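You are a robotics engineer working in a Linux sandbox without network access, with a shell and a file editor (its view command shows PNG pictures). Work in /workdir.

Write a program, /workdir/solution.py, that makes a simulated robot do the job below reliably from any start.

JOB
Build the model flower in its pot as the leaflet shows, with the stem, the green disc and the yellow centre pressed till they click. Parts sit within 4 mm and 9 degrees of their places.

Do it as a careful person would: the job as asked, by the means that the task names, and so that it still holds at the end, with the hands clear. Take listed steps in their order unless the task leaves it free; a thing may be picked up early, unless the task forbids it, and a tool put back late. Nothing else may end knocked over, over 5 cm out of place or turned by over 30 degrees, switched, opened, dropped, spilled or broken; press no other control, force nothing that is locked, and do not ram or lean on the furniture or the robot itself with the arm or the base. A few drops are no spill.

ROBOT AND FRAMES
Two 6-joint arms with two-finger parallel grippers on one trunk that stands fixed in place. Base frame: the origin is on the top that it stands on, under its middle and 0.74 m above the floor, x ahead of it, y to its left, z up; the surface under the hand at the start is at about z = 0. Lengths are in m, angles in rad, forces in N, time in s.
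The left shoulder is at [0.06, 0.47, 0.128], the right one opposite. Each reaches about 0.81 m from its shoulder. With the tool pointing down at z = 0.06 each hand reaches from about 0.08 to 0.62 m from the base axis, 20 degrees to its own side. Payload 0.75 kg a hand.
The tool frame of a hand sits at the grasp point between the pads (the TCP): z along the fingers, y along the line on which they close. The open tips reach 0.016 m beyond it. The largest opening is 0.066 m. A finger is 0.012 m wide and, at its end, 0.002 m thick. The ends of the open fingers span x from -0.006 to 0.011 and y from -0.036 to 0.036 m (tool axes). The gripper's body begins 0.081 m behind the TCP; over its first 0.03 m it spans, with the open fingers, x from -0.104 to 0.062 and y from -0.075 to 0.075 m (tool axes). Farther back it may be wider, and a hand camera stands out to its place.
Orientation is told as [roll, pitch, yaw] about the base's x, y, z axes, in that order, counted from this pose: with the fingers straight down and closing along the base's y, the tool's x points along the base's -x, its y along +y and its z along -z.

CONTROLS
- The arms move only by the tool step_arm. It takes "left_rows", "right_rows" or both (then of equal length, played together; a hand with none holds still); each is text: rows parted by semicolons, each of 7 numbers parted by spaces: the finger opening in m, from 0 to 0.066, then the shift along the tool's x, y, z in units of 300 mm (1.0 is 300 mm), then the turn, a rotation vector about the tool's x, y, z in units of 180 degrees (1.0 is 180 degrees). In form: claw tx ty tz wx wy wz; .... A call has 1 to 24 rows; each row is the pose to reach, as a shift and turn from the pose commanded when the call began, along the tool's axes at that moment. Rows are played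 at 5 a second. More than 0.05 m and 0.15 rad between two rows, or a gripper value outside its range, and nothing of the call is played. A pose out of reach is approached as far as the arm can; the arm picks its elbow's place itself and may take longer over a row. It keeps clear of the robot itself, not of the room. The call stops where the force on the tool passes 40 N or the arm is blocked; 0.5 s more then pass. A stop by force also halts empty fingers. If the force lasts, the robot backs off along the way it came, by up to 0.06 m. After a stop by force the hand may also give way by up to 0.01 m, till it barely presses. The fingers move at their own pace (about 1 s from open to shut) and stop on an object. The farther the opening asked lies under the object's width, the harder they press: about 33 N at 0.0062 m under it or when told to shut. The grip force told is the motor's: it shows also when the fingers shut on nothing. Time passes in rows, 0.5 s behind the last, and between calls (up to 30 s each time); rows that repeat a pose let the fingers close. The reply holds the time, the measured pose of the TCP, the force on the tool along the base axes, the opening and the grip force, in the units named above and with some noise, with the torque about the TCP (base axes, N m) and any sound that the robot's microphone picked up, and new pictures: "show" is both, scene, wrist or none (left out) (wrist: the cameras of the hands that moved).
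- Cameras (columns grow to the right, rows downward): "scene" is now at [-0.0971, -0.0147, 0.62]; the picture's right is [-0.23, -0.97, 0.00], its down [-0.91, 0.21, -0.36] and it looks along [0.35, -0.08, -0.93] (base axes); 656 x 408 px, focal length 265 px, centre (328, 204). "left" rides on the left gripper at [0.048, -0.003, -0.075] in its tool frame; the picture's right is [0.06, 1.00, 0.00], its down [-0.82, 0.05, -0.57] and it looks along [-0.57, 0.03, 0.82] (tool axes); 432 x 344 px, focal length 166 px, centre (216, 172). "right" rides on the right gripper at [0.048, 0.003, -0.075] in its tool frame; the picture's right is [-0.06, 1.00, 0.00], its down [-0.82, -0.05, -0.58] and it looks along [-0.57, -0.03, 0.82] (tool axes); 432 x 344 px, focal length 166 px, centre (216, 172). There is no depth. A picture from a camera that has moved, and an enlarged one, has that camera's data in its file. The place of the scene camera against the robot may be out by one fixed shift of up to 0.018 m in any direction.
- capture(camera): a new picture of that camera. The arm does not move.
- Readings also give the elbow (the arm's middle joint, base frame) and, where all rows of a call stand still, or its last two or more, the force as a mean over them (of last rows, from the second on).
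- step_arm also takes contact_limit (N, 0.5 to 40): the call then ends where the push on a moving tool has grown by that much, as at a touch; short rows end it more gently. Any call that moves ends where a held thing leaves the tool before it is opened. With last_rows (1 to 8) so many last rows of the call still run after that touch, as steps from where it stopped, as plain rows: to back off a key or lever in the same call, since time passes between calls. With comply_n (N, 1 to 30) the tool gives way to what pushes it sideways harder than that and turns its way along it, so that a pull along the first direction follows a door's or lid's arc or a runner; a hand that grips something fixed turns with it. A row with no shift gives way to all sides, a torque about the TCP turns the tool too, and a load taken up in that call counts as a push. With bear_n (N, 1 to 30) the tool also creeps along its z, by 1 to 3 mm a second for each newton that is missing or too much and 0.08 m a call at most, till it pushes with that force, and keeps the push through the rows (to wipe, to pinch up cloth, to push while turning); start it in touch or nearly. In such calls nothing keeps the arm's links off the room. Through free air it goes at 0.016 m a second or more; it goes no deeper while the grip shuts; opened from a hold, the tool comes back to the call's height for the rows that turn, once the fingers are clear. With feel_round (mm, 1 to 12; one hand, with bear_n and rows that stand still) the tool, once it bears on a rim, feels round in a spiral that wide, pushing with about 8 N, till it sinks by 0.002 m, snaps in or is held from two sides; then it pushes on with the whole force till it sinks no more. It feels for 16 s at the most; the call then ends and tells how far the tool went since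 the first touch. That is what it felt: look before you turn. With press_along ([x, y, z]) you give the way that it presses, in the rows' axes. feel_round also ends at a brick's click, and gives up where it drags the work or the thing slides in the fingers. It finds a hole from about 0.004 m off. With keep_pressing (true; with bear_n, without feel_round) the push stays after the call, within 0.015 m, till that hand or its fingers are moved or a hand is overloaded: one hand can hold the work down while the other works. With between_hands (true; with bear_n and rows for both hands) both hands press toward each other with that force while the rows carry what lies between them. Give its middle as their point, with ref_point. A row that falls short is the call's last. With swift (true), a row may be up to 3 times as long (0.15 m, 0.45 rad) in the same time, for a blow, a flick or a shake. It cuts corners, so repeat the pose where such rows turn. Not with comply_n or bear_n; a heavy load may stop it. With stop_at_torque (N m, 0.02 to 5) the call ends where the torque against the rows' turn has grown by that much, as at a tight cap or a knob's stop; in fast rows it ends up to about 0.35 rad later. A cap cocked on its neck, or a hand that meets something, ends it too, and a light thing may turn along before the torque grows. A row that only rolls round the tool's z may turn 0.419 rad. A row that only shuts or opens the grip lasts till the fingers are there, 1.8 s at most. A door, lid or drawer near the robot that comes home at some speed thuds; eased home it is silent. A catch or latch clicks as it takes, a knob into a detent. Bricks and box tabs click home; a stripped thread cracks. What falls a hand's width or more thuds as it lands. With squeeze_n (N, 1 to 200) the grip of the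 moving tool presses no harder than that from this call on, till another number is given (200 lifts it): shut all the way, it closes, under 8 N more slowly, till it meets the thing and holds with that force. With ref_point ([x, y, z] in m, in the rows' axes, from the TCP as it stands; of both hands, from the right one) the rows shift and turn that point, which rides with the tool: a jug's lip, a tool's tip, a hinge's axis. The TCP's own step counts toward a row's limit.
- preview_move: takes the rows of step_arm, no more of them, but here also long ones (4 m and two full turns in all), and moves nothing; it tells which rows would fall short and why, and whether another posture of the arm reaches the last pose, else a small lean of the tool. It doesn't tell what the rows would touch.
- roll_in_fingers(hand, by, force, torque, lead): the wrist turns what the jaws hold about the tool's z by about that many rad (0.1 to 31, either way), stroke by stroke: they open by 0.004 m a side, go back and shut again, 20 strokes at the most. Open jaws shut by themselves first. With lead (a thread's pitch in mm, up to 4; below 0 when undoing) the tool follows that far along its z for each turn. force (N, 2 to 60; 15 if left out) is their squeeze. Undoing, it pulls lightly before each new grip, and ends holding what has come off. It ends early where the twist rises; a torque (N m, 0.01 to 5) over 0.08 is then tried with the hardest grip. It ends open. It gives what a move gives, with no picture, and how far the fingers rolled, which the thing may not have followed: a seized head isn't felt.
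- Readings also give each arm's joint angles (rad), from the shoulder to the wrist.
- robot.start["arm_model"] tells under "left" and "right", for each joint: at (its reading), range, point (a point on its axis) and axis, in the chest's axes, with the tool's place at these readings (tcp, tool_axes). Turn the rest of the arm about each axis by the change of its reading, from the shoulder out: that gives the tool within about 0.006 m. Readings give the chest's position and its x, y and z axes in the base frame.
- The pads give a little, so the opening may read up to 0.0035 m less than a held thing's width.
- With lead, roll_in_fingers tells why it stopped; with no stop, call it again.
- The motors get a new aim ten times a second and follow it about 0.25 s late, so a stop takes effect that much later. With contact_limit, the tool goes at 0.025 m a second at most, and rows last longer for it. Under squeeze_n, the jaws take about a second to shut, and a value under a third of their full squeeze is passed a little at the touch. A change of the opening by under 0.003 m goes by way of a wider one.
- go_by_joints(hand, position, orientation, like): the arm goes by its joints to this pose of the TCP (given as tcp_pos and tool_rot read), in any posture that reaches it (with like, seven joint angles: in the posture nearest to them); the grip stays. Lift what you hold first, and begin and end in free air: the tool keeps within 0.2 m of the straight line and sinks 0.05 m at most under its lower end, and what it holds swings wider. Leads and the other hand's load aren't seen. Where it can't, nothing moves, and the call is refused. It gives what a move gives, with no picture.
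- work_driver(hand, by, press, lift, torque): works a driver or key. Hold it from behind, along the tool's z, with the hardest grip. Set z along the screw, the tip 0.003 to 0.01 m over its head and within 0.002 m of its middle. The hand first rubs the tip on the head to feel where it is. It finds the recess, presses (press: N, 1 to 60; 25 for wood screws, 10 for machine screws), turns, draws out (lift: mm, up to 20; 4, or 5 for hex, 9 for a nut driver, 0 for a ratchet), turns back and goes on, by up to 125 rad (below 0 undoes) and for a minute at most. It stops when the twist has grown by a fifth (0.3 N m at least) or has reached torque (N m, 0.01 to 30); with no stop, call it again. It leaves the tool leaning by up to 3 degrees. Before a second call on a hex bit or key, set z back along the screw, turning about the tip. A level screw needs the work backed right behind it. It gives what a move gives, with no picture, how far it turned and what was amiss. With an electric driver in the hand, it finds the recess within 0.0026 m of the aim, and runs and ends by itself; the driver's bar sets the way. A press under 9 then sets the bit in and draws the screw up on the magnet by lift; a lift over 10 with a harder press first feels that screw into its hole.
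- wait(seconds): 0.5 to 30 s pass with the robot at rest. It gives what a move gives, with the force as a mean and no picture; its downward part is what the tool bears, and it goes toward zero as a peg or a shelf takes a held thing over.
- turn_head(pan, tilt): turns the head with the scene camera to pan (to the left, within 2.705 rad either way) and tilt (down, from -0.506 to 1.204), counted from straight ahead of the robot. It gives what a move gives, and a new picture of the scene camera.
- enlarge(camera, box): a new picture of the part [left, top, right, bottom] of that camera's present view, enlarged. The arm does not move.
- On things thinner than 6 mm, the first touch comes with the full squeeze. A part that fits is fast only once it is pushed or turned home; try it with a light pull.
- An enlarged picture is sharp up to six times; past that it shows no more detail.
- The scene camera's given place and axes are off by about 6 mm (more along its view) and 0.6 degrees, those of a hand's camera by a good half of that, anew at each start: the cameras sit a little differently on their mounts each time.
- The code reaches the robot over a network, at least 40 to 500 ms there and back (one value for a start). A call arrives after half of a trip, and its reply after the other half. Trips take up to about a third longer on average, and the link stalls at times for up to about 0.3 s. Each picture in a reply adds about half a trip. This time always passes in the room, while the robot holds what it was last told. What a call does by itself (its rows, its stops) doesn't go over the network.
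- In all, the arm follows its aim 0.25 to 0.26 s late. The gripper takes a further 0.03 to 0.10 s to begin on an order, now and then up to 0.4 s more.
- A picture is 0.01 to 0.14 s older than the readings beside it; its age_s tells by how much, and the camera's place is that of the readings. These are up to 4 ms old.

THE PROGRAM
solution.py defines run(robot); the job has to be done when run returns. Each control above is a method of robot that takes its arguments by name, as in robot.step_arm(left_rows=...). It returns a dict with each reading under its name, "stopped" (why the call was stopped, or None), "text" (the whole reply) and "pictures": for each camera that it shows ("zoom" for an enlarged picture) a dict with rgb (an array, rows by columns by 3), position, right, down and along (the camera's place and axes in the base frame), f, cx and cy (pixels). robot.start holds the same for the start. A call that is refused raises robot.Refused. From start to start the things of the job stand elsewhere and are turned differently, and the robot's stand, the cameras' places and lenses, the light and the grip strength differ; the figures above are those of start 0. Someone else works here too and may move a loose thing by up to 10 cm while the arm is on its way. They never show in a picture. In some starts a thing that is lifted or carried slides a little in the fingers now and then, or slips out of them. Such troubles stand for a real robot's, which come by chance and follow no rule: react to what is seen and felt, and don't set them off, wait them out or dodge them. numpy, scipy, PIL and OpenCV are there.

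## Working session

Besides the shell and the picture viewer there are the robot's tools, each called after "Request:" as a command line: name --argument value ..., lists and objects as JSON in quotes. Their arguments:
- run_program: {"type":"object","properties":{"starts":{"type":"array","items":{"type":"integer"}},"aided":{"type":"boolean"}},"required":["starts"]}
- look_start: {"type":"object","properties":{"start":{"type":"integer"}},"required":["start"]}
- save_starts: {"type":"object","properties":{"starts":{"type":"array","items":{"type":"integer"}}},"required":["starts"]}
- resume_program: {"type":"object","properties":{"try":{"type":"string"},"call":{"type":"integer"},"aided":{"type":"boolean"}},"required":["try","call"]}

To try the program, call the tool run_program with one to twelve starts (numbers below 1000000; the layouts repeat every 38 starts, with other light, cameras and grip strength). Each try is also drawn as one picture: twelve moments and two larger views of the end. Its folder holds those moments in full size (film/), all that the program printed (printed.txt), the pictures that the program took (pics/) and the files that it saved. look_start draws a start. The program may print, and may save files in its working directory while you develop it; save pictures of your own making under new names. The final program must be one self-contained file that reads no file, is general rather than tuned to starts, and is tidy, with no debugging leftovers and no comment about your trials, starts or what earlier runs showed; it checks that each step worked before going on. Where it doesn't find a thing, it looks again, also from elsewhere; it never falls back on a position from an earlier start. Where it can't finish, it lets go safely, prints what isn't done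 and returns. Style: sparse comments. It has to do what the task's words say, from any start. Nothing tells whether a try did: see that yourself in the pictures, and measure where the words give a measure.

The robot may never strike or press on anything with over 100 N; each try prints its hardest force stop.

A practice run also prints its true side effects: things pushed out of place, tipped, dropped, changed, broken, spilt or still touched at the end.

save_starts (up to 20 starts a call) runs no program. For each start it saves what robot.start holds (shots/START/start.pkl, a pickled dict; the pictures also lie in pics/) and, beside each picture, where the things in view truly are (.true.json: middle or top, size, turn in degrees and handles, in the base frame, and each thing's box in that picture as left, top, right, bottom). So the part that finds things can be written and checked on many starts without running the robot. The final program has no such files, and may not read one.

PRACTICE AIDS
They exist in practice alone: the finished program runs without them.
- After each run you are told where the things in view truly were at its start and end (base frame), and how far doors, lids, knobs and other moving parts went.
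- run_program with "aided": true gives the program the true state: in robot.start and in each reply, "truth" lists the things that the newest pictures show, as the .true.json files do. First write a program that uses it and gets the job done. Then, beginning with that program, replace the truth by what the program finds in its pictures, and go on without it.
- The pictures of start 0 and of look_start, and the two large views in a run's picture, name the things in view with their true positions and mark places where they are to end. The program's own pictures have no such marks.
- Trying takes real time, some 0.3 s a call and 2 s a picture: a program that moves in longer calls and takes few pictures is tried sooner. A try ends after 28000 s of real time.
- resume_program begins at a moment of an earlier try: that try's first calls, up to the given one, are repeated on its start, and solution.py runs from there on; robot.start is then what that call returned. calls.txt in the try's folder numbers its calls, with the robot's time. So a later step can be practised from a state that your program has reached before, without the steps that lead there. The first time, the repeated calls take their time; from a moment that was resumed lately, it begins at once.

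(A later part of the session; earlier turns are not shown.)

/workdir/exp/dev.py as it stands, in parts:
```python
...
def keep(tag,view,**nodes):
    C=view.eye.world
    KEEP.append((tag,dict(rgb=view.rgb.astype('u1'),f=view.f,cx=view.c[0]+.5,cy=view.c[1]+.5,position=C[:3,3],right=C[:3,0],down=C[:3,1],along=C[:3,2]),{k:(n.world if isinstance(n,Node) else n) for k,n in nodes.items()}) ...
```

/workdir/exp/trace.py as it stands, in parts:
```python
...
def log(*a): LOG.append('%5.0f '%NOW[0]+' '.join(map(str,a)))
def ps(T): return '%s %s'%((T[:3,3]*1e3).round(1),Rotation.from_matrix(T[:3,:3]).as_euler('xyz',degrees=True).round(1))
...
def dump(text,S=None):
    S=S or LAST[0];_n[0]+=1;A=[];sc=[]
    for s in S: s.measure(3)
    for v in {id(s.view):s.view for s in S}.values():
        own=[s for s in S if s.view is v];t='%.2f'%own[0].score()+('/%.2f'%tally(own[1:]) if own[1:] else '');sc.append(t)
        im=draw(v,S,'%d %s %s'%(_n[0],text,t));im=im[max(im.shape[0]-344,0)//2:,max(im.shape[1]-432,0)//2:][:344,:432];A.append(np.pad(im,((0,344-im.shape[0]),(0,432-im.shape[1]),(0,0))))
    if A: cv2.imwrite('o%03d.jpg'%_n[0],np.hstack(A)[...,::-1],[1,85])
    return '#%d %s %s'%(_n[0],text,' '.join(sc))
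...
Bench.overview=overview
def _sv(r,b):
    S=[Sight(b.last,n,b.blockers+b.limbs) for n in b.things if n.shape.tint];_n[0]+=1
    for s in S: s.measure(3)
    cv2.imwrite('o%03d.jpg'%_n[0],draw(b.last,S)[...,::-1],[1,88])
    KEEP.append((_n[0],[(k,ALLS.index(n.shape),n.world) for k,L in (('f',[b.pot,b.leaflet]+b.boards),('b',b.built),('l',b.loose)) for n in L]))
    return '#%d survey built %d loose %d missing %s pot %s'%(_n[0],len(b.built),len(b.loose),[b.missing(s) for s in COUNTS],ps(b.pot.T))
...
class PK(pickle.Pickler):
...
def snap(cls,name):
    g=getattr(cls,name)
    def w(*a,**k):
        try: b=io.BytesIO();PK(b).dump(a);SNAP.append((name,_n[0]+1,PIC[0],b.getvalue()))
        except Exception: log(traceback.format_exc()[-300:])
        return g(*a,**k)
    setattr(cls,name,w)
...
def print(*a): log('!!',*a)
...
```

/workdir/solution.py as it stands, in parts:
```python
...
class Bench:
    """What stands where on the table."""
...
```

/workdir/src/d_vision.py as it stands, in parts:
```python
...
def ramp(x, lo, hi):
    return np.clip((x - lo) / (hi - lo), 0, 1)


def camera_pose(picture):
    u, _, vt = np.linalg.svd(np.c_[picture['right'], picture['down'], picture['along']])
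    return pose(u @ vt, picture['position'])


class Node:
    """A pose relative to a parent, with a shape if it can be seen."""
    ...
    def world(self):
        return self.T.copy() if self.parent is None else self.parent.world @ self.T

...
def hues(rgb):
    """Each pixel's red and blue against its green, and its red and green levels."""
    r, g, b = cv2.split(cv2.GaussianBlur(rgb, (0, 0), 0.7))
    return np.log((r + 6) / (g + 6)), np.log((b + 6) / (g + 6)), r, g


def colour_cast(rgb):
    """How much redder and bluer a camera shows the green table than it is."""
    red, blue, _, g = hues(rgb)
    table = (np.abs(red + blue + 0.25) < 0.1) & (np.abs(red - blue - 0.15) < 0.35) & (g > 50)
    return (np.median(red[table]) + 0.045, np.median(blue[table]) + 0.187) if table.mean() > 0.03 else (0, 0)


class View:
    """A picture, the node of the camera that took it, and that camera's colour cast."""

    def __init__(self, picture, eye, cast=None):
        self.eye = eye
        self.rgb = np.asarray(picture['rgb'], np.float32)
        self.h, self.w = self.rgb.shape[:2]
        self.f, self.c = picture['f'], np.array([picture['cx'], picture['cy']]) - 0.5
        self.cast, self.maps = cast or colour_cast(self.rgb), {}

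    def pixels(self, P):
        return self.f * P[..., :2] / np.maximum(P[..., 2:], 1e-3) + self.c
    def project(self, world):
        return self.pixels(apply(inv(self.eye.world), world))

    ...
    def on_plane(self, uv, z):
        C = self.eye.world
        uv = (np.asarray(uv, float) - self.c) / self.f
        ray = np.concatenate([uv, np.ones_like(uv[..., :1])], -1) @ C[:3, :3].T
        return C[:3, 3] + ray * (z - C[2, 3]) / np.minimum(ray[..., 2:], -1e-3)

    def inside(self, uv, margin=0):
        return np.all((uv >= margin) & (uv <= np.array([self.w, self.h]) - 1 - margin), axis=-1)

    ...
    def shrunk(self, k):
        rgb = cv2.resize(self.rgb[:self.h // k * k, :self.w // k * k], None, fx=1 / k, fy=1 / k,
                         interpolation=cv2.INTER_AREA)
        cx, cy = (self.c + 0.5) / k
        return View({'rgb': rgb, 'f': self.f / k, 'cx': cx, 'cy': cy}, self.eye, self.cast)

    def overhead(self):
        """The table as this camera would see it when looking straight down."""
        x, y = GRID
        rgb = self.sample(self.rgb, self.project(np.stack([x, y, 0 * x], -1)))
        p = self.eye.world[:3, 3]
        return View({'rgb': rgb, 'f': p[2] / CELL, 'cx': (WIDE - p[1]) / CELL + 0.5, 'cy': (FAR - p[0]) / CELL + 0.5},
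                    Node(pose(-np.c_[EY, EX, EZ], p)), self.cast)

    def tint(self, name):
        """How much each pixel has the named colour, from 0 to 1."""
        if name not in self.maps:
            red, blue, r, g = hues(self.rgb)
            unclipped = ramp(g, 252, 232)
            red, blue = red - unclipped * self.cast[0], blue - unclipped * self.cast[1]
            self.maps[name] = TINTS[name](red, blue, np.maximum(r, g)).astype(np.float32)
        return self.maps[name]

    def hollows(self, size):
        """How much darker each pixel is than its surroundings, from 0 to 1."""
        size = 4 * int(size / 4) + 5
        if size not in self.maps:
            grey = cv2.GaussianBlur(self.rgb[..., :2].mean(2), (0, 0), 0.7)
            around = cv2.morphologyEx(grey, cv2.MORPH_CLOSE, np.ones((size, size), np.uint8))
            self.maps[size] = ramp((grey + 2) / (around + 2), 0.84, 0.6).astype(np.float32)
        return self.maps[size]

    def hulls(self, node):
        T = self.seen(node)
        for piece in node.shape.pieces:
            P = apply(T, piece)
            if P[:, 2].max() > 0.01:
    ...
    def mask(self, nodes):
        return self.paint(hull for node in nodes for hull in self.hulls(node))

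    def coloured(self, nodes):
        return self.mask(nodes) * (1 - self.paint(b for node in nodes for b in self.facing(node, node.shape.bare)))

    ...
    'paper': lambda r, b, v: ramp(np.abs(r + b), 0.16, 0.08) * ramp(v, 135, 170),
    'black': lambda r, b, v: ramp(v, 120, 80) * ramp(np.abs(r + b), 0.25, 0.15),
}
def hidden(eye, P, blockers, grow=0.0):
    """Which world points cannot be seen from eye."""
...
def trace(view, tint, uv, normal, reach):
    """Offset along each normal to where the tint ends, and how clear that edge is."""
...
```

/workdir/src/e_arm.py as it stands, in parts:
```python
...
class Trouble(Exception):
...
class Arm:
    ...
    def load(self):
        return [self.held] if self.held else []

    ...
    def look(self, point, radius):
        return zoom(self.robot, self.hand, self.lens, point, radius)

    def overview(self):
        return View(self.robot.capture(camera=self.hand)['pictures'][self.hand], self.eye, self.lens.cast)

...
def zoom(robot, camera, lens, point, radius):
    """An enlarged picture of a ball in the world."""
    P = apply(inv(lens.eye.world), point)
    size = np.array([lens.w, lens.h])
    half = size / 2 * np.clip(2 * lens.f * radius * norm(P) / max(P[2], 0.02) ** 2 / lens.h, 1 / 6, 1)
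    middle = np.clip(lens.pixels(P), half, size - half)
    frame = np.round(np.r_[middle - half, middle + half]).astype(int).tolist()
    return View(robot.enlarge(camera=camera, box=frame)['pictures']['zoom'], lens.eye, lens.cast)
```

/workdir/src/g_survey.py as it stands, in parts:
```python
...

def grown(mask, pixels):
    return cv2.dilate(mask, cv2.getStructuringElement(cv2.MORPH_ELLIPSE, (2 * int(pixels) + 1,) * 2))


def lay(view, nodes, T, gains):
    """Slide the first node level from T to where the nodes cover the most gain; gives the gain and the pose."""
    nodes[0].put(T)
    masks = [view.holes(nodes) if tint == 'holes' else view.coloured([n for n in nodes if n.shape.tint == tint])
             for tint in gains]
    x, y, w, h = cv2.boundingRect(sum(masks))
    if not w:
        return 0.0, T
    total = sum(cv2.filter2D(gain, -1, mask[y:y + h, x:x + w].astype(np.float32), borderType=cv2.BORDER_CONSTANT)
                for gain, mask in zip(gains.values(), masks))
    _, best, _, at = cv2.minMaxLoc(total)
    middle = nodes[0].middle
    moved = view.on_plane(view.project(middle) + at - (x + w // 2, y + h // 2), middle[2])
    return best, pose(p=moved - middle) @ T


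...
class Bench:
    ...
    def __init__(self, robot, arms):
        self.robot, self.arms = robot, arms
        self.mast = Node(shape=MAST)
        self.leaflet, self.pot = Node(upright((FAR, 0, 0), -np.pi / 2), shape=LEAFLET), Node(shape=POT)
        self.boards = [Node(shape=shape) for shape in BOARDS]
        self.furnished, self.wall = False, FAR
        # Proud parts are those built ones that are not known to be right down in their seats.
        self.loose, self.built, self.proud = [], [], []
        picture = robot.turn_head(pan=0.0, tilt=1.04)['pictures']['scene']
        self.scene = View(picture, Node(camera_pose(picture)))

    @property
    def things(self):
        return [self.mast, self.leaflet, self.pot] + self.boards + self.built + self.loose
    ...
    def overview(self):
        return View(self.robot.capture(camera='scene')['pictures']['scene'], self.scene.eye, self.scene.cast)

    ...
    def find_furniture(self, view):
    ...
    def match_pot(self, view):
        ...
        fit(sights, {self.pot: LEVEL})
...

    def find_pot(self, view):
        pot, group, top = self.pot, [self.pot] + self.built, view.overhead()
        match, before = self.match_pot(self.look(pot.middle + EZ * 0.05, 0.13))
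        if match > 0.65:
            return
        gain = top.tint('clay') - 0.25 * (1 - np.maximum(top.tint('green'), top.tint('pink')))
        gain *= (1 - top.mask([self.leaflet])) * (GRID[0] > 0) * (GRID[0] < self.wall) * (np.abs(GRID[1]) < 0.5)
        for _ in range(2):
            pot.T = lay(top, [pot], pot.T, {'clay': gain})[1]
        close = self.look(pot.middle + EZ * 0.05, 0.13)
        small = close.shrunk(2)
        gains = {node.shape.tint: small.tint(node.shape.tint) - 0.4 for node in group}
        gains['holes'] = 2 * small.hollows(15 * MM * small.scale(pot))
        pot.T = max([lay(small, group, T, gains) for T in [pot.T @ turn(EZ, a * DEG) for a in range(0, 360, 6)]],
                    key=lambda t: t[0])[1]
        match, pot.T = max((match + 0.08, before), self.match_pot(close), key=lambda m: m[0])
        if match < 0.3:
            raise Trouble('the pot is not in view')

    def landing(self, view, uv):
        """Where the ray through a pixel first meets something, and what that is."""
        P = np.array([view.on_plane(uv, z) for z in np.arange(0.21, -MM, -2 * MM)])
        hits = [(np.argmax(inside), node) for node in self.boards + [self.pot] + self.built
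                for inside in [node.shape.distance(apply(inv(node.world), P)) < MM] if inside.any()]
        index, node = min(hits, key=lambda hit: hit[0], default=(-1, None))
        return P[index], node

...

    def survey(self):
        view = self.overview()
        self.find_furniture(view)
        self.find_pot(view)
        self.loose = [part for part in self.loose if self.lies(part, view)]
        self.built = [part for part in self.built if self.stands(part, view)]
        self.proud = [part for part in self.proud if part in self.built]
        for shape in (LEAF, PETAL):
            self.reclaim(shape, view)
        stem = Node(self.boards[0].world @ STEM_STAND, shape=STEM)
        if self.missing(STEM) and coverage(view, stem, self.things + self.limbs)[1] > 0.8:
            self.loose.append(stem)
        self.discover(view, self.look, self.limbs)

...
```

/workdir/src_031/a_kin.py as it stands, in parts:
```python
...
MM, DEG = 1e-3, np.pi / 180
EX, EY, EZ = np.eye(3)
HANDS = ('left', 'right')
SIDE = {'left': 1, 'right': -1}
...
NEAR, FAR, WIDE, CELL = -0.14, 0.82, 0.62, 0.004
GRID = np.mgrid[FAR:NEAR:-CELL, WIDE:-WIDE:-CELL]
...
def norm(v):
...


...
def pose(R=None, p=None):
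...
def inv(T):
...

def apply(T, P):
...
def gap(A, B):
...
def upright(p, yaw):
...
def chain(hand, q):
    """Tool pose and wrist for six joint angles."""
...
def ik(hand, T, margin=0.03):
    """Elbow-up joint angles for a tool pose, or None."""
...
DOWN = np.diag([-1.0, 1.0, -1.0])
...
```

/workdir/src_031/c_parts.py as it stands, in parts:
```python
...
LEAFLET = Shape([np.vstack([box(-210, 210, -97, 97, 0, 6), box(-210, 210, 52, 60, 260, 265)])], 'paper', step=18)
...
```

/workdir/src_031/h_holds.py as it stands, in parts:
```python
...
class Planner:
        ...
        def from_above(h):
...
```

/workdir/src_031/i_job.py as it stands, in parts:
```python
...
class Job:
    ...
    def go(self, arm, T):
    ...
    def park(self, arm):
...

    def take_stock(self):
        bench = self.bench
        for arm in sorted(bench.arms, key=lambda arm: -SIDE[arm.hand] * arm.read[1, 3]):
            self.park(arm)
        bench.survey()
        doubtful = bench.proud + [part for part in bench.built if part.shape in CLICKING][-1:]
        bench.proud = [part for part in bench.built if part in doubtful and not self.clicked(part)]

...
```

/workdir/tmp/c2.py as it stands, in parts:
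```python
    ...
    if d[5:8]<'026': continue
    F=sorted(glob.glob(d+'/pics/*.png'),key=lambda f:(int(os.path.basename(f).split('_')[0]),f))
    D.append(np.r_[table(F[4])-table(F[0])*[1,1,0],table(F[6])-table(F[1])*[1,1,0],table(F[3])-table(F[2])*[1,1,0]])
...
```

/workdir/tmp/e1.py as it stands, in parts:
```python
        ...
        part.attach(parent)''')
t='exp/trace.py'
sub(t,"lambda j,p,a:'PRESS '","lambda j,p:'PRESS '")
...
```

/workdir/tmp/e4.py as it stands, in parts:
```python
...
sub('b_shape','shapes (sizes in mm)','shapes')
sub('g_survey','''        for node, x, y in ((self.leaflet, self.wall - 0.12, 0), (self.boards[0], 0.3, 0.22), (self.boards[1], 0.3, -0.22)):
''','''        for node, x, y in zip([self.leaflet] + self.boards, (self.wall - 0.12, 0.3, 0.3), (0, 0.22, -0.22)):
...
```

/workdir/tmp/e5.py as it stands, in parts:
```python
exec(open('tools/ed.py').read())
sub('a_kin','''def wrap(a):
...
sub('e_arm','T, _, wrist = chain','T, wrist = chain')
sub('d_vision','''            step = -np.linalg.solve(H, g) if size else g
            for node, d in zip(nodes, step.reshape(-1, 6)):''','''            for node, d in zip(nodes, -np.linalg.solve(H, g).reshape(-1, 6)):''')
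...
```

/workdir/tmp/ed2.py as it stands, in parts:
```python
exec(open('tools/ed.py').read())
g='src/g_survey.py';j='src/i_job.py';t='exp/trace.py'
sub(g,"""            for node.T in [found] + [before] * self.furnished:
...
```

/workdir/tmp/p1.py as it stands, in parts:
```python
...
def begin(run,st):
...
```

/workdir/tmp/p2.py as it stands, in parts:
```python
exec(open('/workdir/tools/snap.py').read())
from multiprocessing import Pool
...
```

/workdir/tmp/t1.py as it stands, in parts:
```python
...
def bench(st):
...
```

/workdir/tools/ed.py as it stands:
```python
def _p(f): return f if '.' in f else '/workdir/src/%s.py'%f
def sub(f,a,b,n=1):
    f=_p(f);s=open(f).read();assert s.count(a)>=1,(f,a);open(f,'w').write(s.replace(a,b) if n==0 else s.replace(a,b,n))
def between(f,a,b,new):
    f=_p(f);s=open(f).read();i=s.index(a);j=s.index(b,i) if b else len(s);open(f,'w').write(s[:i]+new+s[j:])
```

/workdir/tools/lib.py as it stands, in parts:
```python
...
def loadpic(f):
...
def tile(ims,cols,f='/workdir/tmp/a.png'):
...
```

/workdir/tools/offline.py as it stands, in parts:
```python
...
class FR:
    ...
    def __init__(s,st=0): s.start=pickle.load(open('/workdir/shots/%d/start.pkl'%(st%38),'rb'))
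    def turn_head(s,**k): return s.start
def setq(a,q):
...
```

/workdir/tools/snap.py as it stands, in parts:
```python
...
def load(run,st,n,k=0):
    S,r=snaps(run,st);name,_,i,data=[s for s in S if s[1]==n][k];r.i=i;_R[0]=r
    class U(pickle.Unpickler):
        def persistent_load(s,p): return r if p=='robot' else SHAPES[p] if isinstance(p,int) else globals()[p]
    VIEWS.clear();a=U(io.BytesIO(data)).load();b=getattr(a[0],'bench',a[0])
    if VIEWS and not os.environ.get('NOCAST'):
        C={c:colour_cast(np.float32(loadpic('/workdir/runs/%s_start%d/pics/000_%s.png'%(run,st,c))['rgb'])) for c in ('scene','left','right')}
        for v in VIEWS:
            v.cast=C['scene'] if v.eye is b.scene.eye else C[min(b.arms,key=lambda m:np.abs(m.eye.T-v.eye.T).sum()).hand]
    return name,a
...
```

```bash
cd /workdir && cat > tmp/p3.py <<'E'
exec(open('/workdir/tmp/p1.py').read().split("if __name__")[0])
from multiprocessing import Pool
def one(d):
    cv2.setNumThreads(1)
    run,st=d[5:8],int(d.split('start')[1]);r,j,b,T0=begin(run,st)
    view=b.overview();b.find_furniture(view);top=view.overhead();pot=b.pot
    gain = top.tint('clay') - 0.25 * (1 - np.maximum(top.tint('green'), top.tint('pink')))
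    gain *= (1 - top.mask([b.leaflet])) * (GRID[0] > 0) * (GRID[0] < b.wall) * (np.abs(GRID[1]) < 0.5)
    for _ in range(2): g,pot.T = lay(top, [pot], pot.T, {'clay': gain})
    area=top.coloured([pot]).sum();T=pot.T
    gain[grown(top.mask([pot]),3)>0]=-.25
    g2=lay(top,[pot],pot.T,{'clay':gain})[0]
    tr=json.load(open('shots/%d/pics/000_scene.true.json'%(st%38)))['things'][0]['centre']
    rng=np.random.default_rng(st);F=[]
    r.i=8
    for brd in b.boards:
        v=b.look(brd.middle,.15)
        for k in range(5):
            pot.T=upright(brd.middle*[1,1,0]+np.r_[rng.uniform(-.1,.1,2),0],rng.uniform(0,6))
            m=max(b.match_pot(v)[0] for _ in range(3))
            if gap(pot.T,T)[0]>.01: F.append(m)
    return run,st,round(g),round(g/area,2),round(g2),round(norm(T[:2,3]-tr[:2])*1e3,1),round(max(F),2),np.round(b.scene.cast,2)
if __name__=='__main__':
    D=[d for d in sorted(glob.glob('runs/0[23][0-9]_start*')) if '026'<=d[5:8]<='031']
    R=Pool(2).map(one,D)
    for x in sorted(R,key=lambda x:x[2])[:6]+[x for x in R if x[1]==1010]: print(*x)
    print(len(R),[np.percentile([x[k] for x in R],[0,50,90,100]) for k in (2,3,4,5,6)])
E
OMP_NUM_THREADS=1 python3 tmp/p3.py
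```

```text
026 4 73 0.39 0 4.0 0.29 [0.   0.05]
026 21 77 0.39 0 6.4 0.19 [-0.02  0.04]
031 1025 86 0.43 0 5.0 0.21 [-0.01  0.02]
026 6 92 0.42 0 5.5 0.12 [ 0.04 -0.03]
029 75 96 0.5 0 4.6 0.15 [-0.02  0.03]
031 1010 96 0.44 0 5.6 0.24 [-0.11  0.09]
031 1010 96 0.44 0 5.6 0.24 [-0.11  0.09]
50 [array([ 73. , 122.5, 154.1, 194. ]), array([0.39 , 0.48 , 0.521, 0.6  ]), array([0., 0., 0., 0.]), array([2.4 , 6.4 , 7.62, 9.5 ]), array([0.08 , 0.2  , 0.281, 0.33 ])]
```

```bash
cd /workdir && python3 - <<'E'
exec(open('tools/ed.py').read())
sub('g_survey','''    def find_pot(self, view):
        pot, group, top = self.pot, [self.pot] + self.built, view.overhead()
        match, before = self.match_pot(self.look(pot.middle + EZ * 0.05, 0.13))
        if match > 0.65:
            return
''','''    def find_pot(self, top):
        """Look for the pot where it was, then where the overhead view suggests; gives whether it was made out."""
        pot, group, before = self.pot, [self.pot] + self.built, self.pot.T
        stayed = self.match_pot(self.look(pot.middle + EZ * 0.05, 0.13))
        if stayed[0] > 0.65:
            return True
''')
between('g_survey',"        match, pot.T = max((match + 0.08","    def landing(",'''        moved = self.match_pot(close)
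        match, T = moved if moved[0] > stayed[0] + 0.08 else stayed
        pot.T = T if match > 0.44 else before
        return match > 0.44

''')
sub('g_survey',"    def survey(self):","    def survey(self, more_views):")
sub('g_survey',"        self.find_pot(view)\n","""        if not any(map(self.find_pot, itertools.chain([view.overhead()], more_views))):
            raise Trouble('cannot find the pot')
""")
sub('i_job',"        bench.survey()\n","        bench.survey(self.from_above())\n")
sub('i_job',"    def take_stock(self):",'''    def from_above(self):
        """The table as each hand's camera in turn sees it from high up."""
        for arm in self.arms.values():
            self.go(arm, pose(DOWN, (0.14, 0.17 * SIDE[arm.hand], 0.29)))
            top = arm.overview().overhead()
            self.park(arm)
            yield top

    def take_stock(self):''')
sub('exp/trace.py',"def _sv(r,b):","def _sv(r,b,*_):")
sub('exp/trace.py',"PK(b).dump(a)","PK(b).dump((a[0],()) if name=='survey' else a)")
E
cat > tmp/c3.py <<'E'
exec(open('/workdir/tools/offline.py').read())
for h in HANDS: print(ik(h,pose(DOWN,(0.14,0.17*SIDE[h],0.29)),.02))
R={}
for d in glob.glob('shots/*'):
  for cam in ('scene','left','right'):
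    im=np.float32(cv2.imread(d+'/pics/000_%s.png'%cam)[...,::-1]);r,b,_,g=hues(im);m=(np.abs(r+b+.25)<.1)&(g>50)&(np.abs(r-b-.15)<.35)
    G=im[...,1];e=cv2.erode(m.astype('u1'),np.ones((5,5)))>0
    noise=np.median(np.abs(G-cv2.GaussianBlur(G,(0,0),1.5))[e])
    g1=np.hypot(cv2.Sobel(G,5,1,0,ksize=1),cv2.Sobel(G,5,0,1,ksize=1));B=cv2.GaussianBlur(G,(0,0),2);g2=np.hypot(cv2.Sobel(B,5,1,0,ksize=1),cv2.Sobel(B,5,0,1,ksize=1))
    c=colour_cast(im)
    R[int(d[6:]),cam]=dict(bright=np.median(g[m]),noise=noise,sharp=np.quantile(g1,.995)/np.quantile(g2,.995),warm=c[0]-c[1],mag=c[0]+c[1],clip=(G>250).mean())
for k in ('bright','noise','sharp','warm','mag','clip'):
  for cams in (('scene',),('left','right')):
    L=sorted((round(float(v[k]),2),s,c[0]) for (s,c),v in R.items() if c in cams);print(k,L[:3],L[len(L)//2][0],L[-3:])
E
python3 tmp/c3.py
```

```text
[-1.31  -0.144  1.526  0.     1.76  -1.31 ]
[ 1.31  -0.144  1.526  0.     1.76   1.31 ]
bright [(118.07, 2080, 's'), (119.62, 2074, 's'), (121.0, 34, 's')] 160.43 [(203.68, 2093, 's'), (212.7, 2013, 's'), (216.37, 2045, 's')]
bright [(89.83, 2018, 'r'), (91.86, 3, 'r'), (92.61, 2071, 'r')] 138.18 [(190.92, 2002, 'l'), (193.54, 2055, 'l'), (208.08, 2052, 'r')]
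noise [(1.02, 2028, 's'), (1.05, 2035, 's'), (1.06, 2067, 's')] 1.47 [(2.09, 2022, 's'), (2.12, 2013, 's'), (2.22, 2093, 's')]
noise [(0.68, 2069, 'l'), (0.69, 2016, 'r'), (0.69, 2034, 'r')] 1.03 [(1.57, 10, 'r'), (1.63, 2046, 'l'), (1.66, 2052, 'r')]
sharp [(2.63, 2061, 's'), (2.7, 6, 's'), (2.7, 2012, 's')] 3.38 [(4.16, 2086, 's'), (4.3, 2003, 's'), (4.58, 2070, 's')]
sharp [(1.87, 2090, 'l'), (1.91, 2016, 'r'), (1.95, 18, 'r')] 2.79 [(3.84, 2081, 'l'), (3.85, 2045, 'l'), (4.26, 2031, 'r')]
warm [(-0.2, 1010, 's'), (-0.16, 2016, 's'), (-0.15, 2004, 's')] -0.01 [(0.11, 23, 's'), (0.11, 2065, 's'), (0.18, 34, 's')]
warm [(-0.21, 2032, 'l'), (-0.14, 9, 'l'), (-0.14, 2059, 'r')] 0.0 [(0.19, 2004, 'r'), (0.22, 2078, 'r'), (0.25, 2012, 'r')]
mag [(-0.05, 2027, 's'), (-0.05, 2057, 's'), (-0.05, 2077, 's')] -0.0 [(0.06, 4, 's'), (0.06, 34, 's'), (0.07, 23, 's')]
mag [(-0.07, 3, 'r'), (-0.07, 2027, 'l'), (-0.07, 2077, 'l')] -0.0 [(0.06, 2078, 'r'), (0.06, 2079, 'r'), (0.06, 2096, 'r')]
clip [(0.0, 1, 's'), (0.0, 3, 's'), (0.0, 5, 's')] 0.01 [(0.11, 2013, 's'), (0.11, 2053, 's'), (0.12, 2054, 's')]
clip [(0.0, 3, 'r'), (0.0, 4, 'l'), (0.0, 5, 'r')] 0.0 [(0.13, 2071, 'l'), (0.16, 2051, 'r'), (0.17, 2046, 'l')]
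```

View /workdir/runs/031_start1001/film.png

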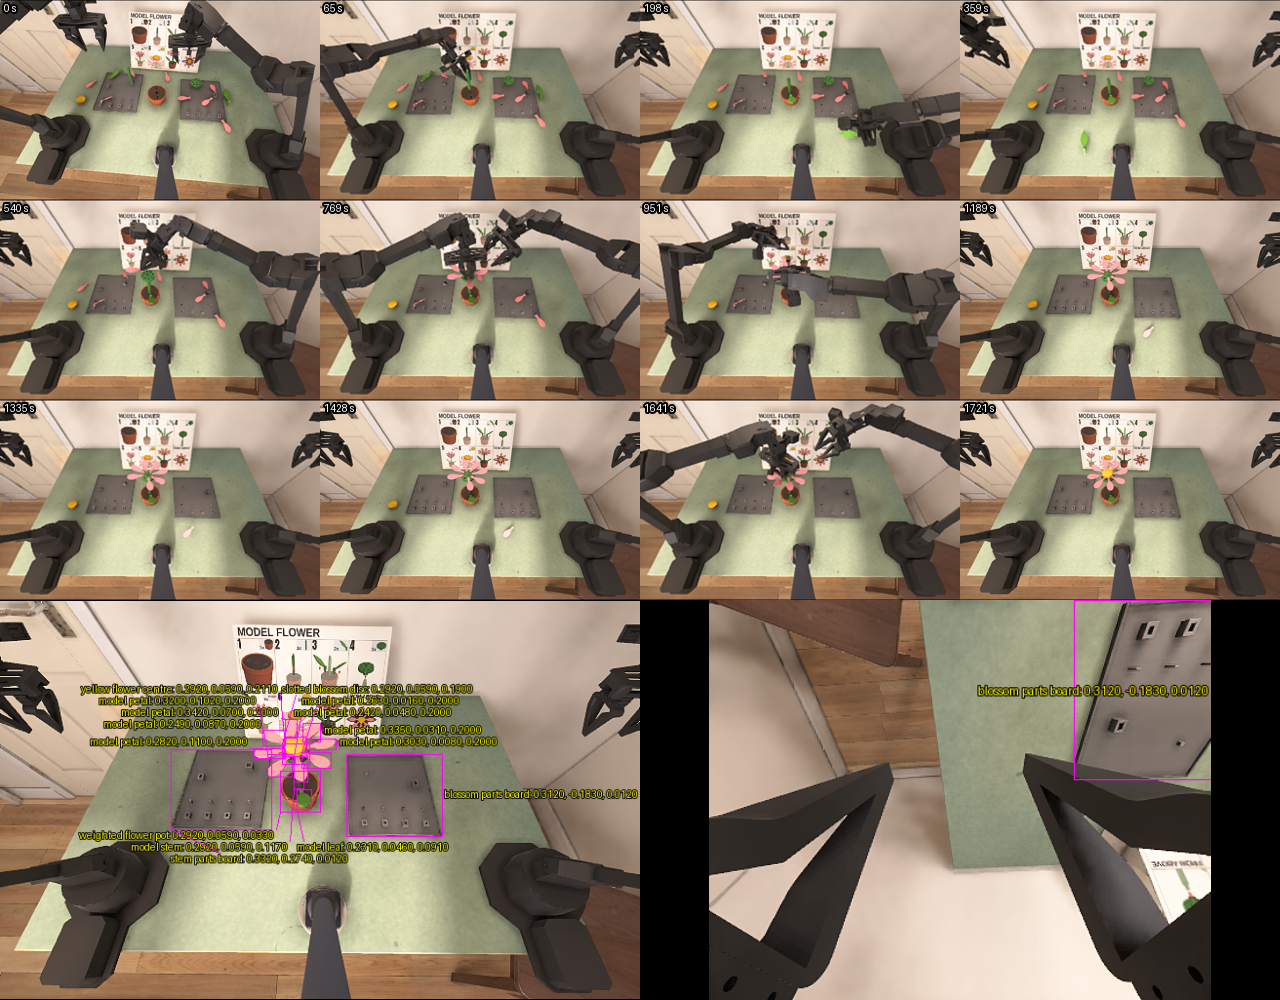

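```bash
cd /workdir && cat > tmp/p4.py <<'E'
exec(open('/workdir/tools/offline.py').read())
d='/workdir/runs/031_start1001'
F=sorted(glob.glob(d+'/pics/*.png'),key=lambda f:int(os.path.basename(f).split('_')[0]))[3:]
C=[l.split() for l in open(d+'/calls.txt')];C=[float(c[1]) for c in C if c[3] in('capture','enlarge','turn_head')]
print(len(F),len(C))
P=np.array([.12,-.13,.01]);ims=[];last={}
casts={c:colour_cast(np.float32(loadpic(d+'/pics/000_%s.png'%c)['rgb'])) for c in ('scene','left','right')};print(casts)
for f,t in zip(F,C):
    if 1180<t<1335:
        p=loadpic(f);k='scene' if p['position'][2]>.55 else 'right';v=View(p,Node(camera_pose(p)),casts[k]);uv=v.project(P)
        key=(k,f[-8:]);
        if not v.inside(uv,5) or (k=='scene' and t-last.get(key,0)<100): continue
        last[key]=t
        s=200/(0.14*v.f/apply(inv(v.eye.world),P)[2]);M=np.array([[s,0,100-s*uv[0]],[0,s,100-s*uv[1]]])
        a=cv2.warpAffine(p['rgb'],M,(200,200));b=cv2.warpAffine(np.dstack([v.tint('pink')*255]*3).astype('u1'),M,(200,200))
        cv2.putText(a,'%d %s'%(t,os.path.basename(f)[:-4]),(2,12),0,.4,(0,0,255));ims.append(np.hstack([a,b]))
print(len(ims));tile(ims[:12],3)
E
rm -f tmp/a.png; python3 tmp/p4.py
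```

```text
624 624
{'scene': (np.float32(0.033067286), np.float32(-0.015450269)), 'left': (np.float32(0.022563266), np.float32(-0.021626458)), 'right': (np.float32(0.040347785), np.float32(-0.03502822))}
17
```

View /workdir/tmp/a.png

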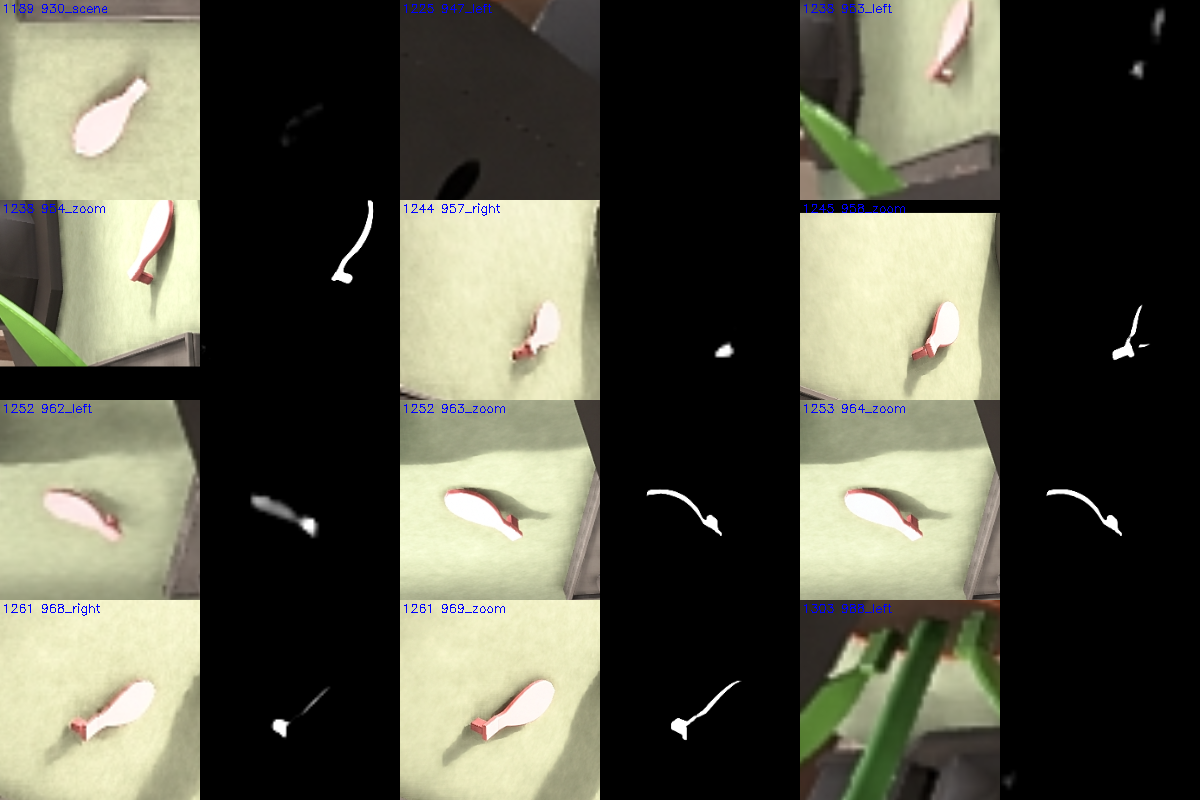

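```bash
cd /workdir && cat > tmp/p5.py <<'E'
exec(open('/workdir/tools/offline.py').read())
for d in ['031_start1010','031_start1001','031_start1025','029_start68','026_start4']:
    d='/workdir/runs/'+d
    F=sorted(glob.glob(d+'/pics/*.png'),key=lambda f:int(os.path.basename(f).split('_')[0]))
    G={}
    for f in F[:110]:
        p=loadpic(f);k=os.path.basename(f)[:-4].split('_')[1]
        if k=='zoom': k+='S' if p['rgb'].shape[1]>500 and p['position'][2]>.55 else 'H%s'%p.get('camera','')
        c=colour_cast(np.float32(p['rgb']))
        if c!=(0,0): G.setdefault(k,[]).append(np.r_[c,np.quantile(p['rgb'].reshape(-1,3),.9995,axis=0)])
    print(d[-13:],p.keys() if '1010' in d else '')
    for k,v in G.items(): print('  ',k,len(v),np.median(v,0)[:2],np.std(v,0)[:2],np.max(v,0)[2:])
d='/workdir/runs/031_start1001/pics/'
for f,t in (('930_scene',0),('957_right',0),('958_zoom',0),('962_left',0),('963_zoom',0),('968_right',0),('969_zoom',0)):
    p=loadpic(d+f+'.png');v=View(p,Node(camera_pose(p)));uv=v.project(np.array([.12,-.13,.01])).astype(int);h=int(.05*v.f/apply(inv(v.eye.world),np.array([.12,-.13,0]))[2])
    X=cv2.GaussianBlur(v.rgb,(0,0),.7)[max(uv[1]-h,0):uv[1]+h,max(uv[0]-h,0):uv[0]+h].reshape(-1,3);print(f,np.median(X,0).round(),np.median(X[X[:,2]>np.quantile(X[:,2],.975)],0).round())
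E
python3 tmp/p5.py
```

```text
031_start1010 dict_keys(['position', 'right', 'down', 'along', 'f', 'cx', 'cy', 'age_s', 'rgb'])
   scene 15 [-0.112  0.087] [0.    0.001] [255. 255. 255.]
   left 3 [-0.049  0.051] [0.003 0.001] [255.    246.    242.697]
   right 3 [-0.028  0.023] [0.003 0.001] [255. 255. 250.]
   zoomS 72 [-0.113  0.073] [0.004 0.011] [255. 255. 255.]
   zoomH 17 [-0.05   0.052] [0.015 0.013] [255. 255. 255.]
031_start1001 
   scene 7 [ 0.034 -0.014] [0.    0.001] [255. 255. 255.]
   left 3 [ 0.023 -0.021] [0.    0.004] [255. 255. 255.]
   right 3 [ 0.039 -0.009] [0.004 0.013] [255. 255. 255.]
   zoomS 49 [ 0.034 -0.014] [0.006 0.005] [255. 255. 255.]
   zoomH 48 [ 0.029 -0.015] [0.014 0.009] [255. 255. 255.]
031_start1025 
   scene 7 [-0.007  0.017] [0.    0.001] [255. 245. 237.]
   left 3 [-0.002  0.009] [0.004 0.002] [241. 237. 226.]
   right 3 [ 0.036 -0.028] [0.002 0.005] [255. 255. 255.]
   zoomS 48 [-0.008  0.018] [0.004 0.005] [255. 243. 235.]
   zoomH 49 [-0.004  0.002] [0.025 0.016] [255. 255. 255.]
s/029_start68 
   scene 7 [-0.014 -0.022] [0.    0.002] [255. 255. 255.]
   left 3 [-0.005 -0.088] [0.003 0.004] [255. 241. 204.]
   right 3 [ 0.023 -0.037] [0.002 0.004] [255. 255. 240.]
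   zoomS 48 [-0.012 -0.021] [0.007 0.007] [255. 255. 255.]
   zoomH 49 [ 0.013 -0.036] [0.01  0.031] [255. 255. 249.]
ns/026_start4 
   scene 7 [0.001 0.054] [0. 0.] [255. 255. 255.]
   left 3 [ 0.008 -0.019] [0.001 0.001] [248. 228. 209.]
   right 3 [-0.001  0.013] [0.001 0.001] [255. 255. 255.]
   zoomS 50 [-0.008  0.068] [0.012 0.008] [255. 255. 255.]
   zoomH 47 [ 0.023 -0.006] [0.013 0.021] [255. 255. 255.]
930_scene [212. 211. 172.] [255. 241. 239.]
957_right [235. 234. 194.] [252. 244. 238.]
958_zoom [241. 240. 197.] [255. 253. 249.]
962_left [202. 204. 166.] [253. 233. 232.]
963_zoom [234. 238. 197.] [255. 255. 255.]
968_right [237. 236. 193.] [255. 249. 245.]
969_zoom [235. 234. 190.] [255. 248. 244.]
```

```bash
cd /workdir && cat > tmp/c4.py <<'E'
exec(open('/workdir/tools/offline.py').read())
R=[]
for d in glob.glob('shots/*'):
    p=loadpic(d+'/pics/000_scene.png');v=View(p,Node(camera_pose(p)));top=v.overhead()
    B=cv2.medianBlur(np.uint8(top.rgb[...,2]),15)*(GRID[0]<.41)*(GRID[0]>-.08)*(np.abs(GRID[1])<.52)
    at=np.unravel_index(B.argmax(),B.shape);R.append((int(B.max()),int(d[6:]),GRID[0][at],GRID[1][at],top))
R.sort(key=lambda r:-r[0]);print([(r[0],r[1],round(float(r[2]),2),round(float(r[3]),2)) for r in R[:16]],np.percentile([r[0] for r in R],[10,50,75,90]))
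ims=[]
for r in R[:12]:
    im=np.uint8(r[4].rgb);cv2.putText(im,str(r[1]),(2,230),0,.5,(255,0,0),2);ims.append(im)
tile(ims,4)
E
rm -f tmp/a.png; python3 tmp/c4.py
```

```text
[(246, 4, 0.41, 0.1), (238, 2094, 0.41, 0.11), (233, 2056, 0.41, 0.09), (231, 2018, 0.41, 0.1), (220, 2033, 0.39, -0.02), (216, 2045, 0.38, -0.04), (214, 2013, -0.06, 0.27), (208, 6, 0.41, 0.2), (199, 2093, 0.41, -0.13), (197, 7, 0.06, 0.09), (196, 2054, 0.02, 0.18), (194, 33, -0.08, 0.18), (193, 18, -0.08, 0.24), (193, 2002, 0.07, 0.21), (191, 2053, -0.01, 0.26), (190, 2022, -0.0, -0.25)] [137.7 166.  177.  191.6]
```

View /workdir/tmp/a.png

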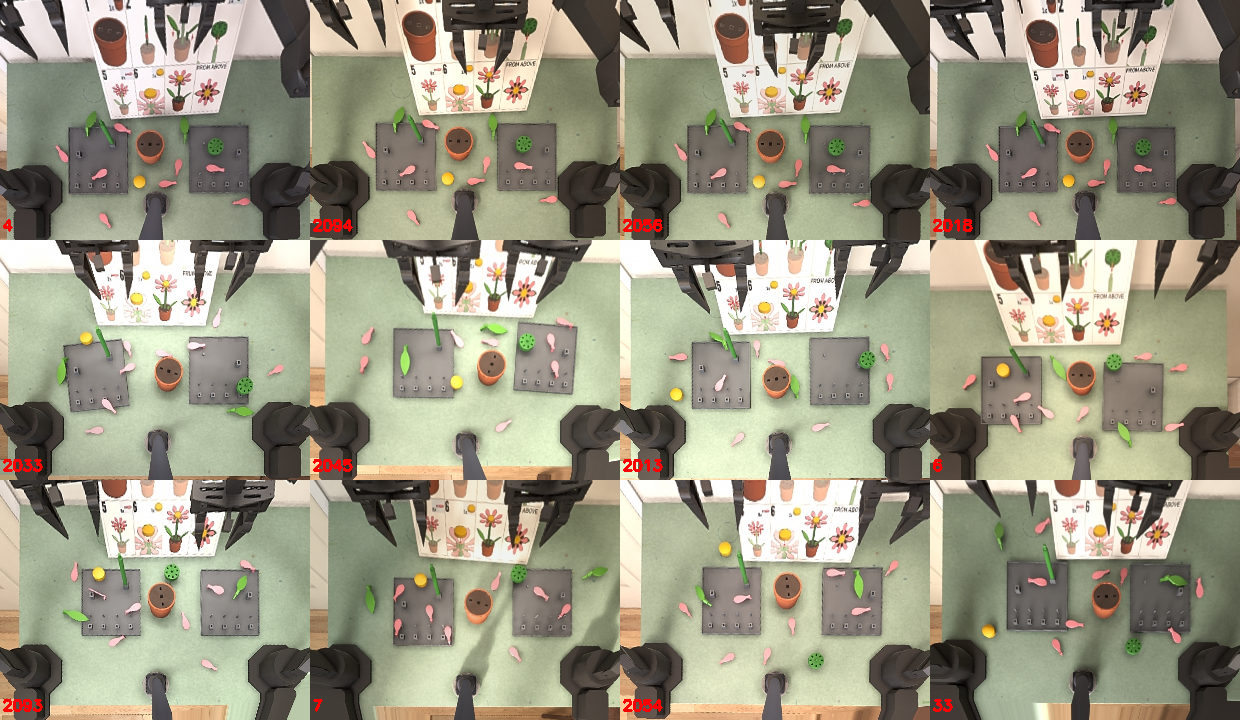

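```bash
cd /workdir && python3 - <<'E'
exec(open('tools/ed.py').read())
sub('d_vision','''    """A picture, the node of the camera that took it, and that camera's colour cast."""

    def __init__(self, picture, eye, cast=None):''','''    """A picture and the node of the camera that took it; like is an earlier view from the same camera."""

    def __init__(self, picture, eye, like=None):''')
sub('d_vision',"""        self.cast, self.maps = cast or colour_cast(self.rgb), {}
""","""        self.cast, self.white_things = (like.cast, like.white_things) if like else (colour_cast(self.rgb), [])
        self.maps = {}
""")
sub('d_vision',"self.eye, self.cast)","self.eye, self)")
sub('d_vision',"p)), self.cast)","p)), self)")
sub('d_vision',"""np.maximum(r, g)).astype(np.float32)
        return self.maps[name]
""",'''np.maximum(r, g)).astype(np.float32)
            if name == 'pink':
                self.maps[name] = np.maximum(self.maps[name], self.glare())
        return self.maps[name]

    def glare(self):
        """Petals that a lamp burns out: small white patches over the table with no more green than pink around."""
        white, eye = self.tint('white'), self.eye.world[:3, 3]
        _, labels, stats, middles = cv2.connectedComponentsWithStats(grown(np.uint8(white > 0.3), 2))
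        P = self.on_plane(np.nan_to_num(middles), 0)
        petal = stats[:, cv2.CC_STAT_AREA] * (max(eye[2] - 0.26, 0.08) / self.f) ** 2 < 2600 * MM ** 2
        petal &= (NEAR < P[:, 0]) & (P[:, 0] < 0.58) & (np.abs(P[:, 1]) < WIDE)
        petal &= ~hidden(eye, P, self.white_things, 0.01)
        petal &= np.bincount(labels.ravel(), (self.tint('pink') - self.tint('green')).ravel()) >= 0
        return white * petal[labels]
''')
sub('d_vision',"    'black':","    'white': lambda r, b, v: ramp(np.minimum(r + b, b), -0.11, -0.05) * ramp(v, 238, 250),\n    'black':")
s=open('src/g_survey.py').read();i=s.index('def grown(');j=s.index('def lay(');g=s[i:j];open('src/g_survey.py','w').write(s[:i]+s[j:])
sub('d_vision','def camera_pose(',g+'def camera_pose(')
sub('e_arm',"self.lens.cast)","self.lens)")
sub('e_arm',"lens.eye, lens.cast)","lens.eye, lens)")
sub('g_survey',"self.scene.cast)","self.scene)")
sub('g_survey',"""Node(camera_pose(picture)))
""","""Node(camera_pose(picture)))
        for lens in [self.scene] + [arm.lens for arm in arms]:
            lens.white_things.append(self.leaflet)
""")
sub('tools/snap.py',"            v.cast=C","            v.white_things=[b.leaflet];v.cast=C")
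E
cat > tmp/p6.py <<'E'
exec(open('/workdir/tools/offline.py').read())
ims=[]
def add(f,st,k):
    p=loadpic(f);v=View(p,Node(camera_pose(p)));t=[t for t in json.load(open('shots/%d/pics/000_scene.true.json'%st))['things'] if 'leaflet' in t['name']][0]
    v.white_things.append(Node(upright((*t['centre'][:2],0),t['yaw']*DEG),shape=LEAFLET))
    im=v.rgb*(1-v.tint('pink')[...,None]*np.array([1,1,0]));ims.append(cv2.resize(np.uint8(im[:400,110:560] if k else im),(400,340)))
for st in (2033,2045,2013): add('shots/%d/pics/000_scene.png'%st,st,1)
for st,c in ((2052,'right'),(2046,'left'),(2045,'left')): add('shots/%d/pics/000_%s.png'%(st,c),st,0)
for f in ('930_scene','957_right','963_zoom'): add('runs/031_start1001/pics/%s.png'%f,13,'scene' in f)
tile(ims,3)
E
rm -f tmp/a.png; python3 tmp/p6.py; awk 'length>120' src/*.py
```

```text
Traceback (most recent call last):
  File "/workdir/tmp/p6.py", line 7, in <module>
    for st in (2033,2045,2013): add('shots/%d/pics/000_scene.png'%st,st,1)
                                ~~~^^^^^^^^^^^^^^^^^^^^^^^^^^^^^^^^^^^^^^^
  File "/workdir/tmp/p6.py", line 4, in add
    p=loadpic(f);v=View(p,Node(camera_pose(p)));t=[t for t in json.load(open('shots/%d/pics/000_scene.true.json'%st))['things'] if 'leaflet' in t['name']][0]
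                                                  ~~~~~~~~~~~~~~~~~~~~~~~~~~~~~~~~~~~~~~~~~~~~~~~~~~~~~~~~~~~~~~~~~~~~~~~~~~~~~~~~~~~~~~~~~~~~~~~~~~~~~~~~^^^
IndexError: list index out of range
```

View /workdir/tmp/a.png

```text
The path /workdir/tmp/a.png does not exist. Please provide a valid path.
```

```bash
cd /workdir && python3 - <<'E'
s=open('tmp/p6.py').read()
i=s.index(";t=[t for t");j=s.index("    im=v.rgb")
s=s[:i]+"\n    v.white_things.append(Node(leaflet(st),shape=LEAFLET))\n"+s[j:]
s=s.replace("ims=[]\n","""ims=[]
def leaflet(st):
    for d in sorted(glob.glob('runs/0[23]*/keep.pkl'))[::-1]:
        if int(d.split('start')[1].split('/')[0])%38==st%38: return pickle.load(open(d,'rb'))[0][1][1][2]
    print('none',st);return upright((.56,0,0),-np.pi/2)
""")
open('tmp/p6.py','w').write(s)
E
rm -f tmp/a.png; python3 tmp/p6.py
```

```text
(no output)
```

View /workdir/tmp/a.png

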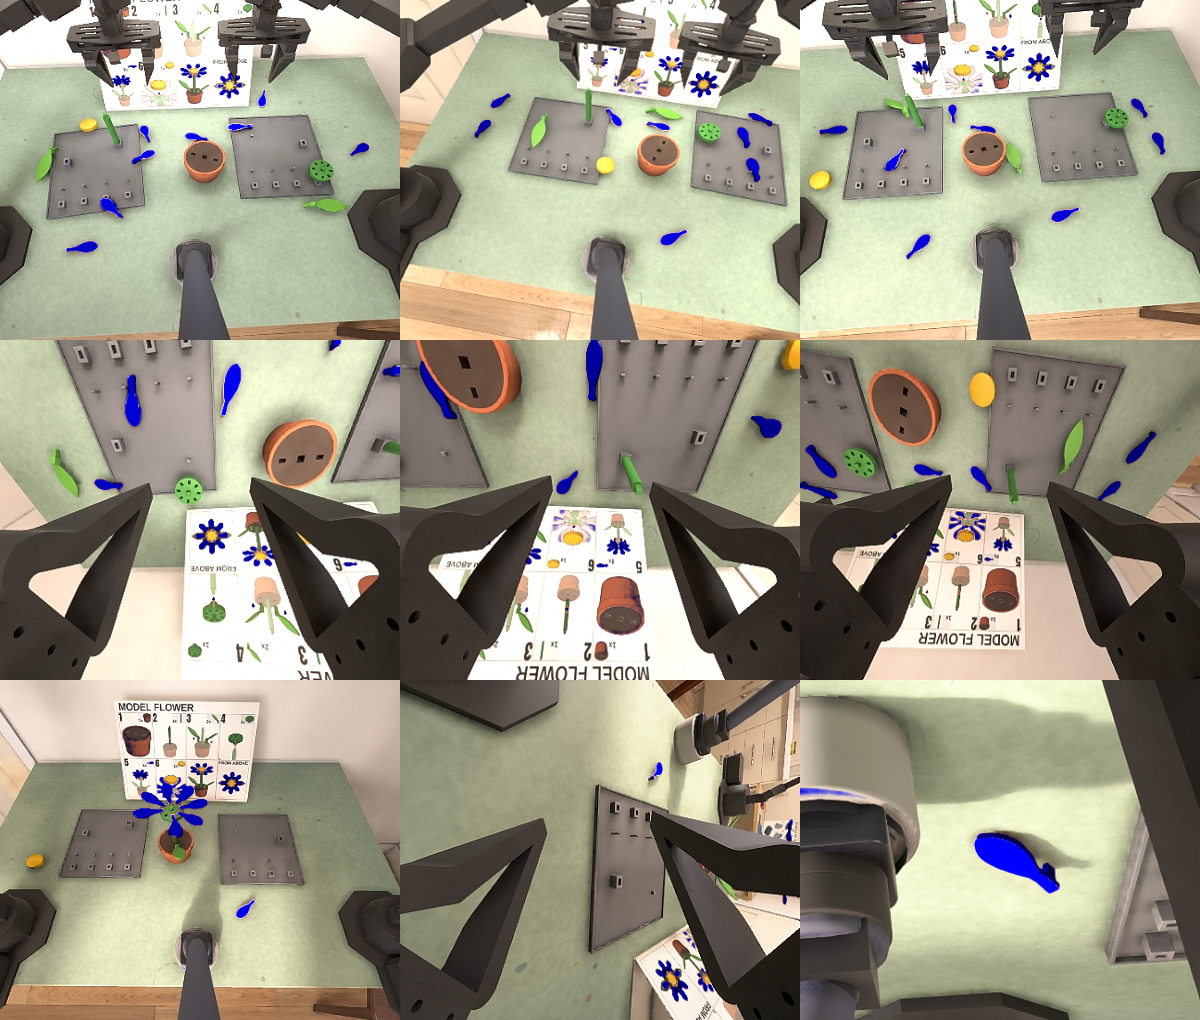

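```bash
cd /workdir && python3 - <<'E'
exec(open('tools/ed.py').read())
sub('d_vision',"return white * petal[labels]","return grown(white * petal[labels], 1)")
E
cat > exp/fault2.py <<'E'

_fp=Bench.find_pot;_N=[0]
def find_pot(b,top):
    _N[0]+=1
    if _N[0]==1: return False
    r=_fp(b,top)
    if _N[0]<4 or not r: log('POT',_N[0],r,ps(b.pot.T))
    return r
Bench.find_pot=find_pot
E
cat src/*.py exp/trace.py exp/fault2.py > solution.py && python3 -c "import solution"
```

```text
(no output)
```

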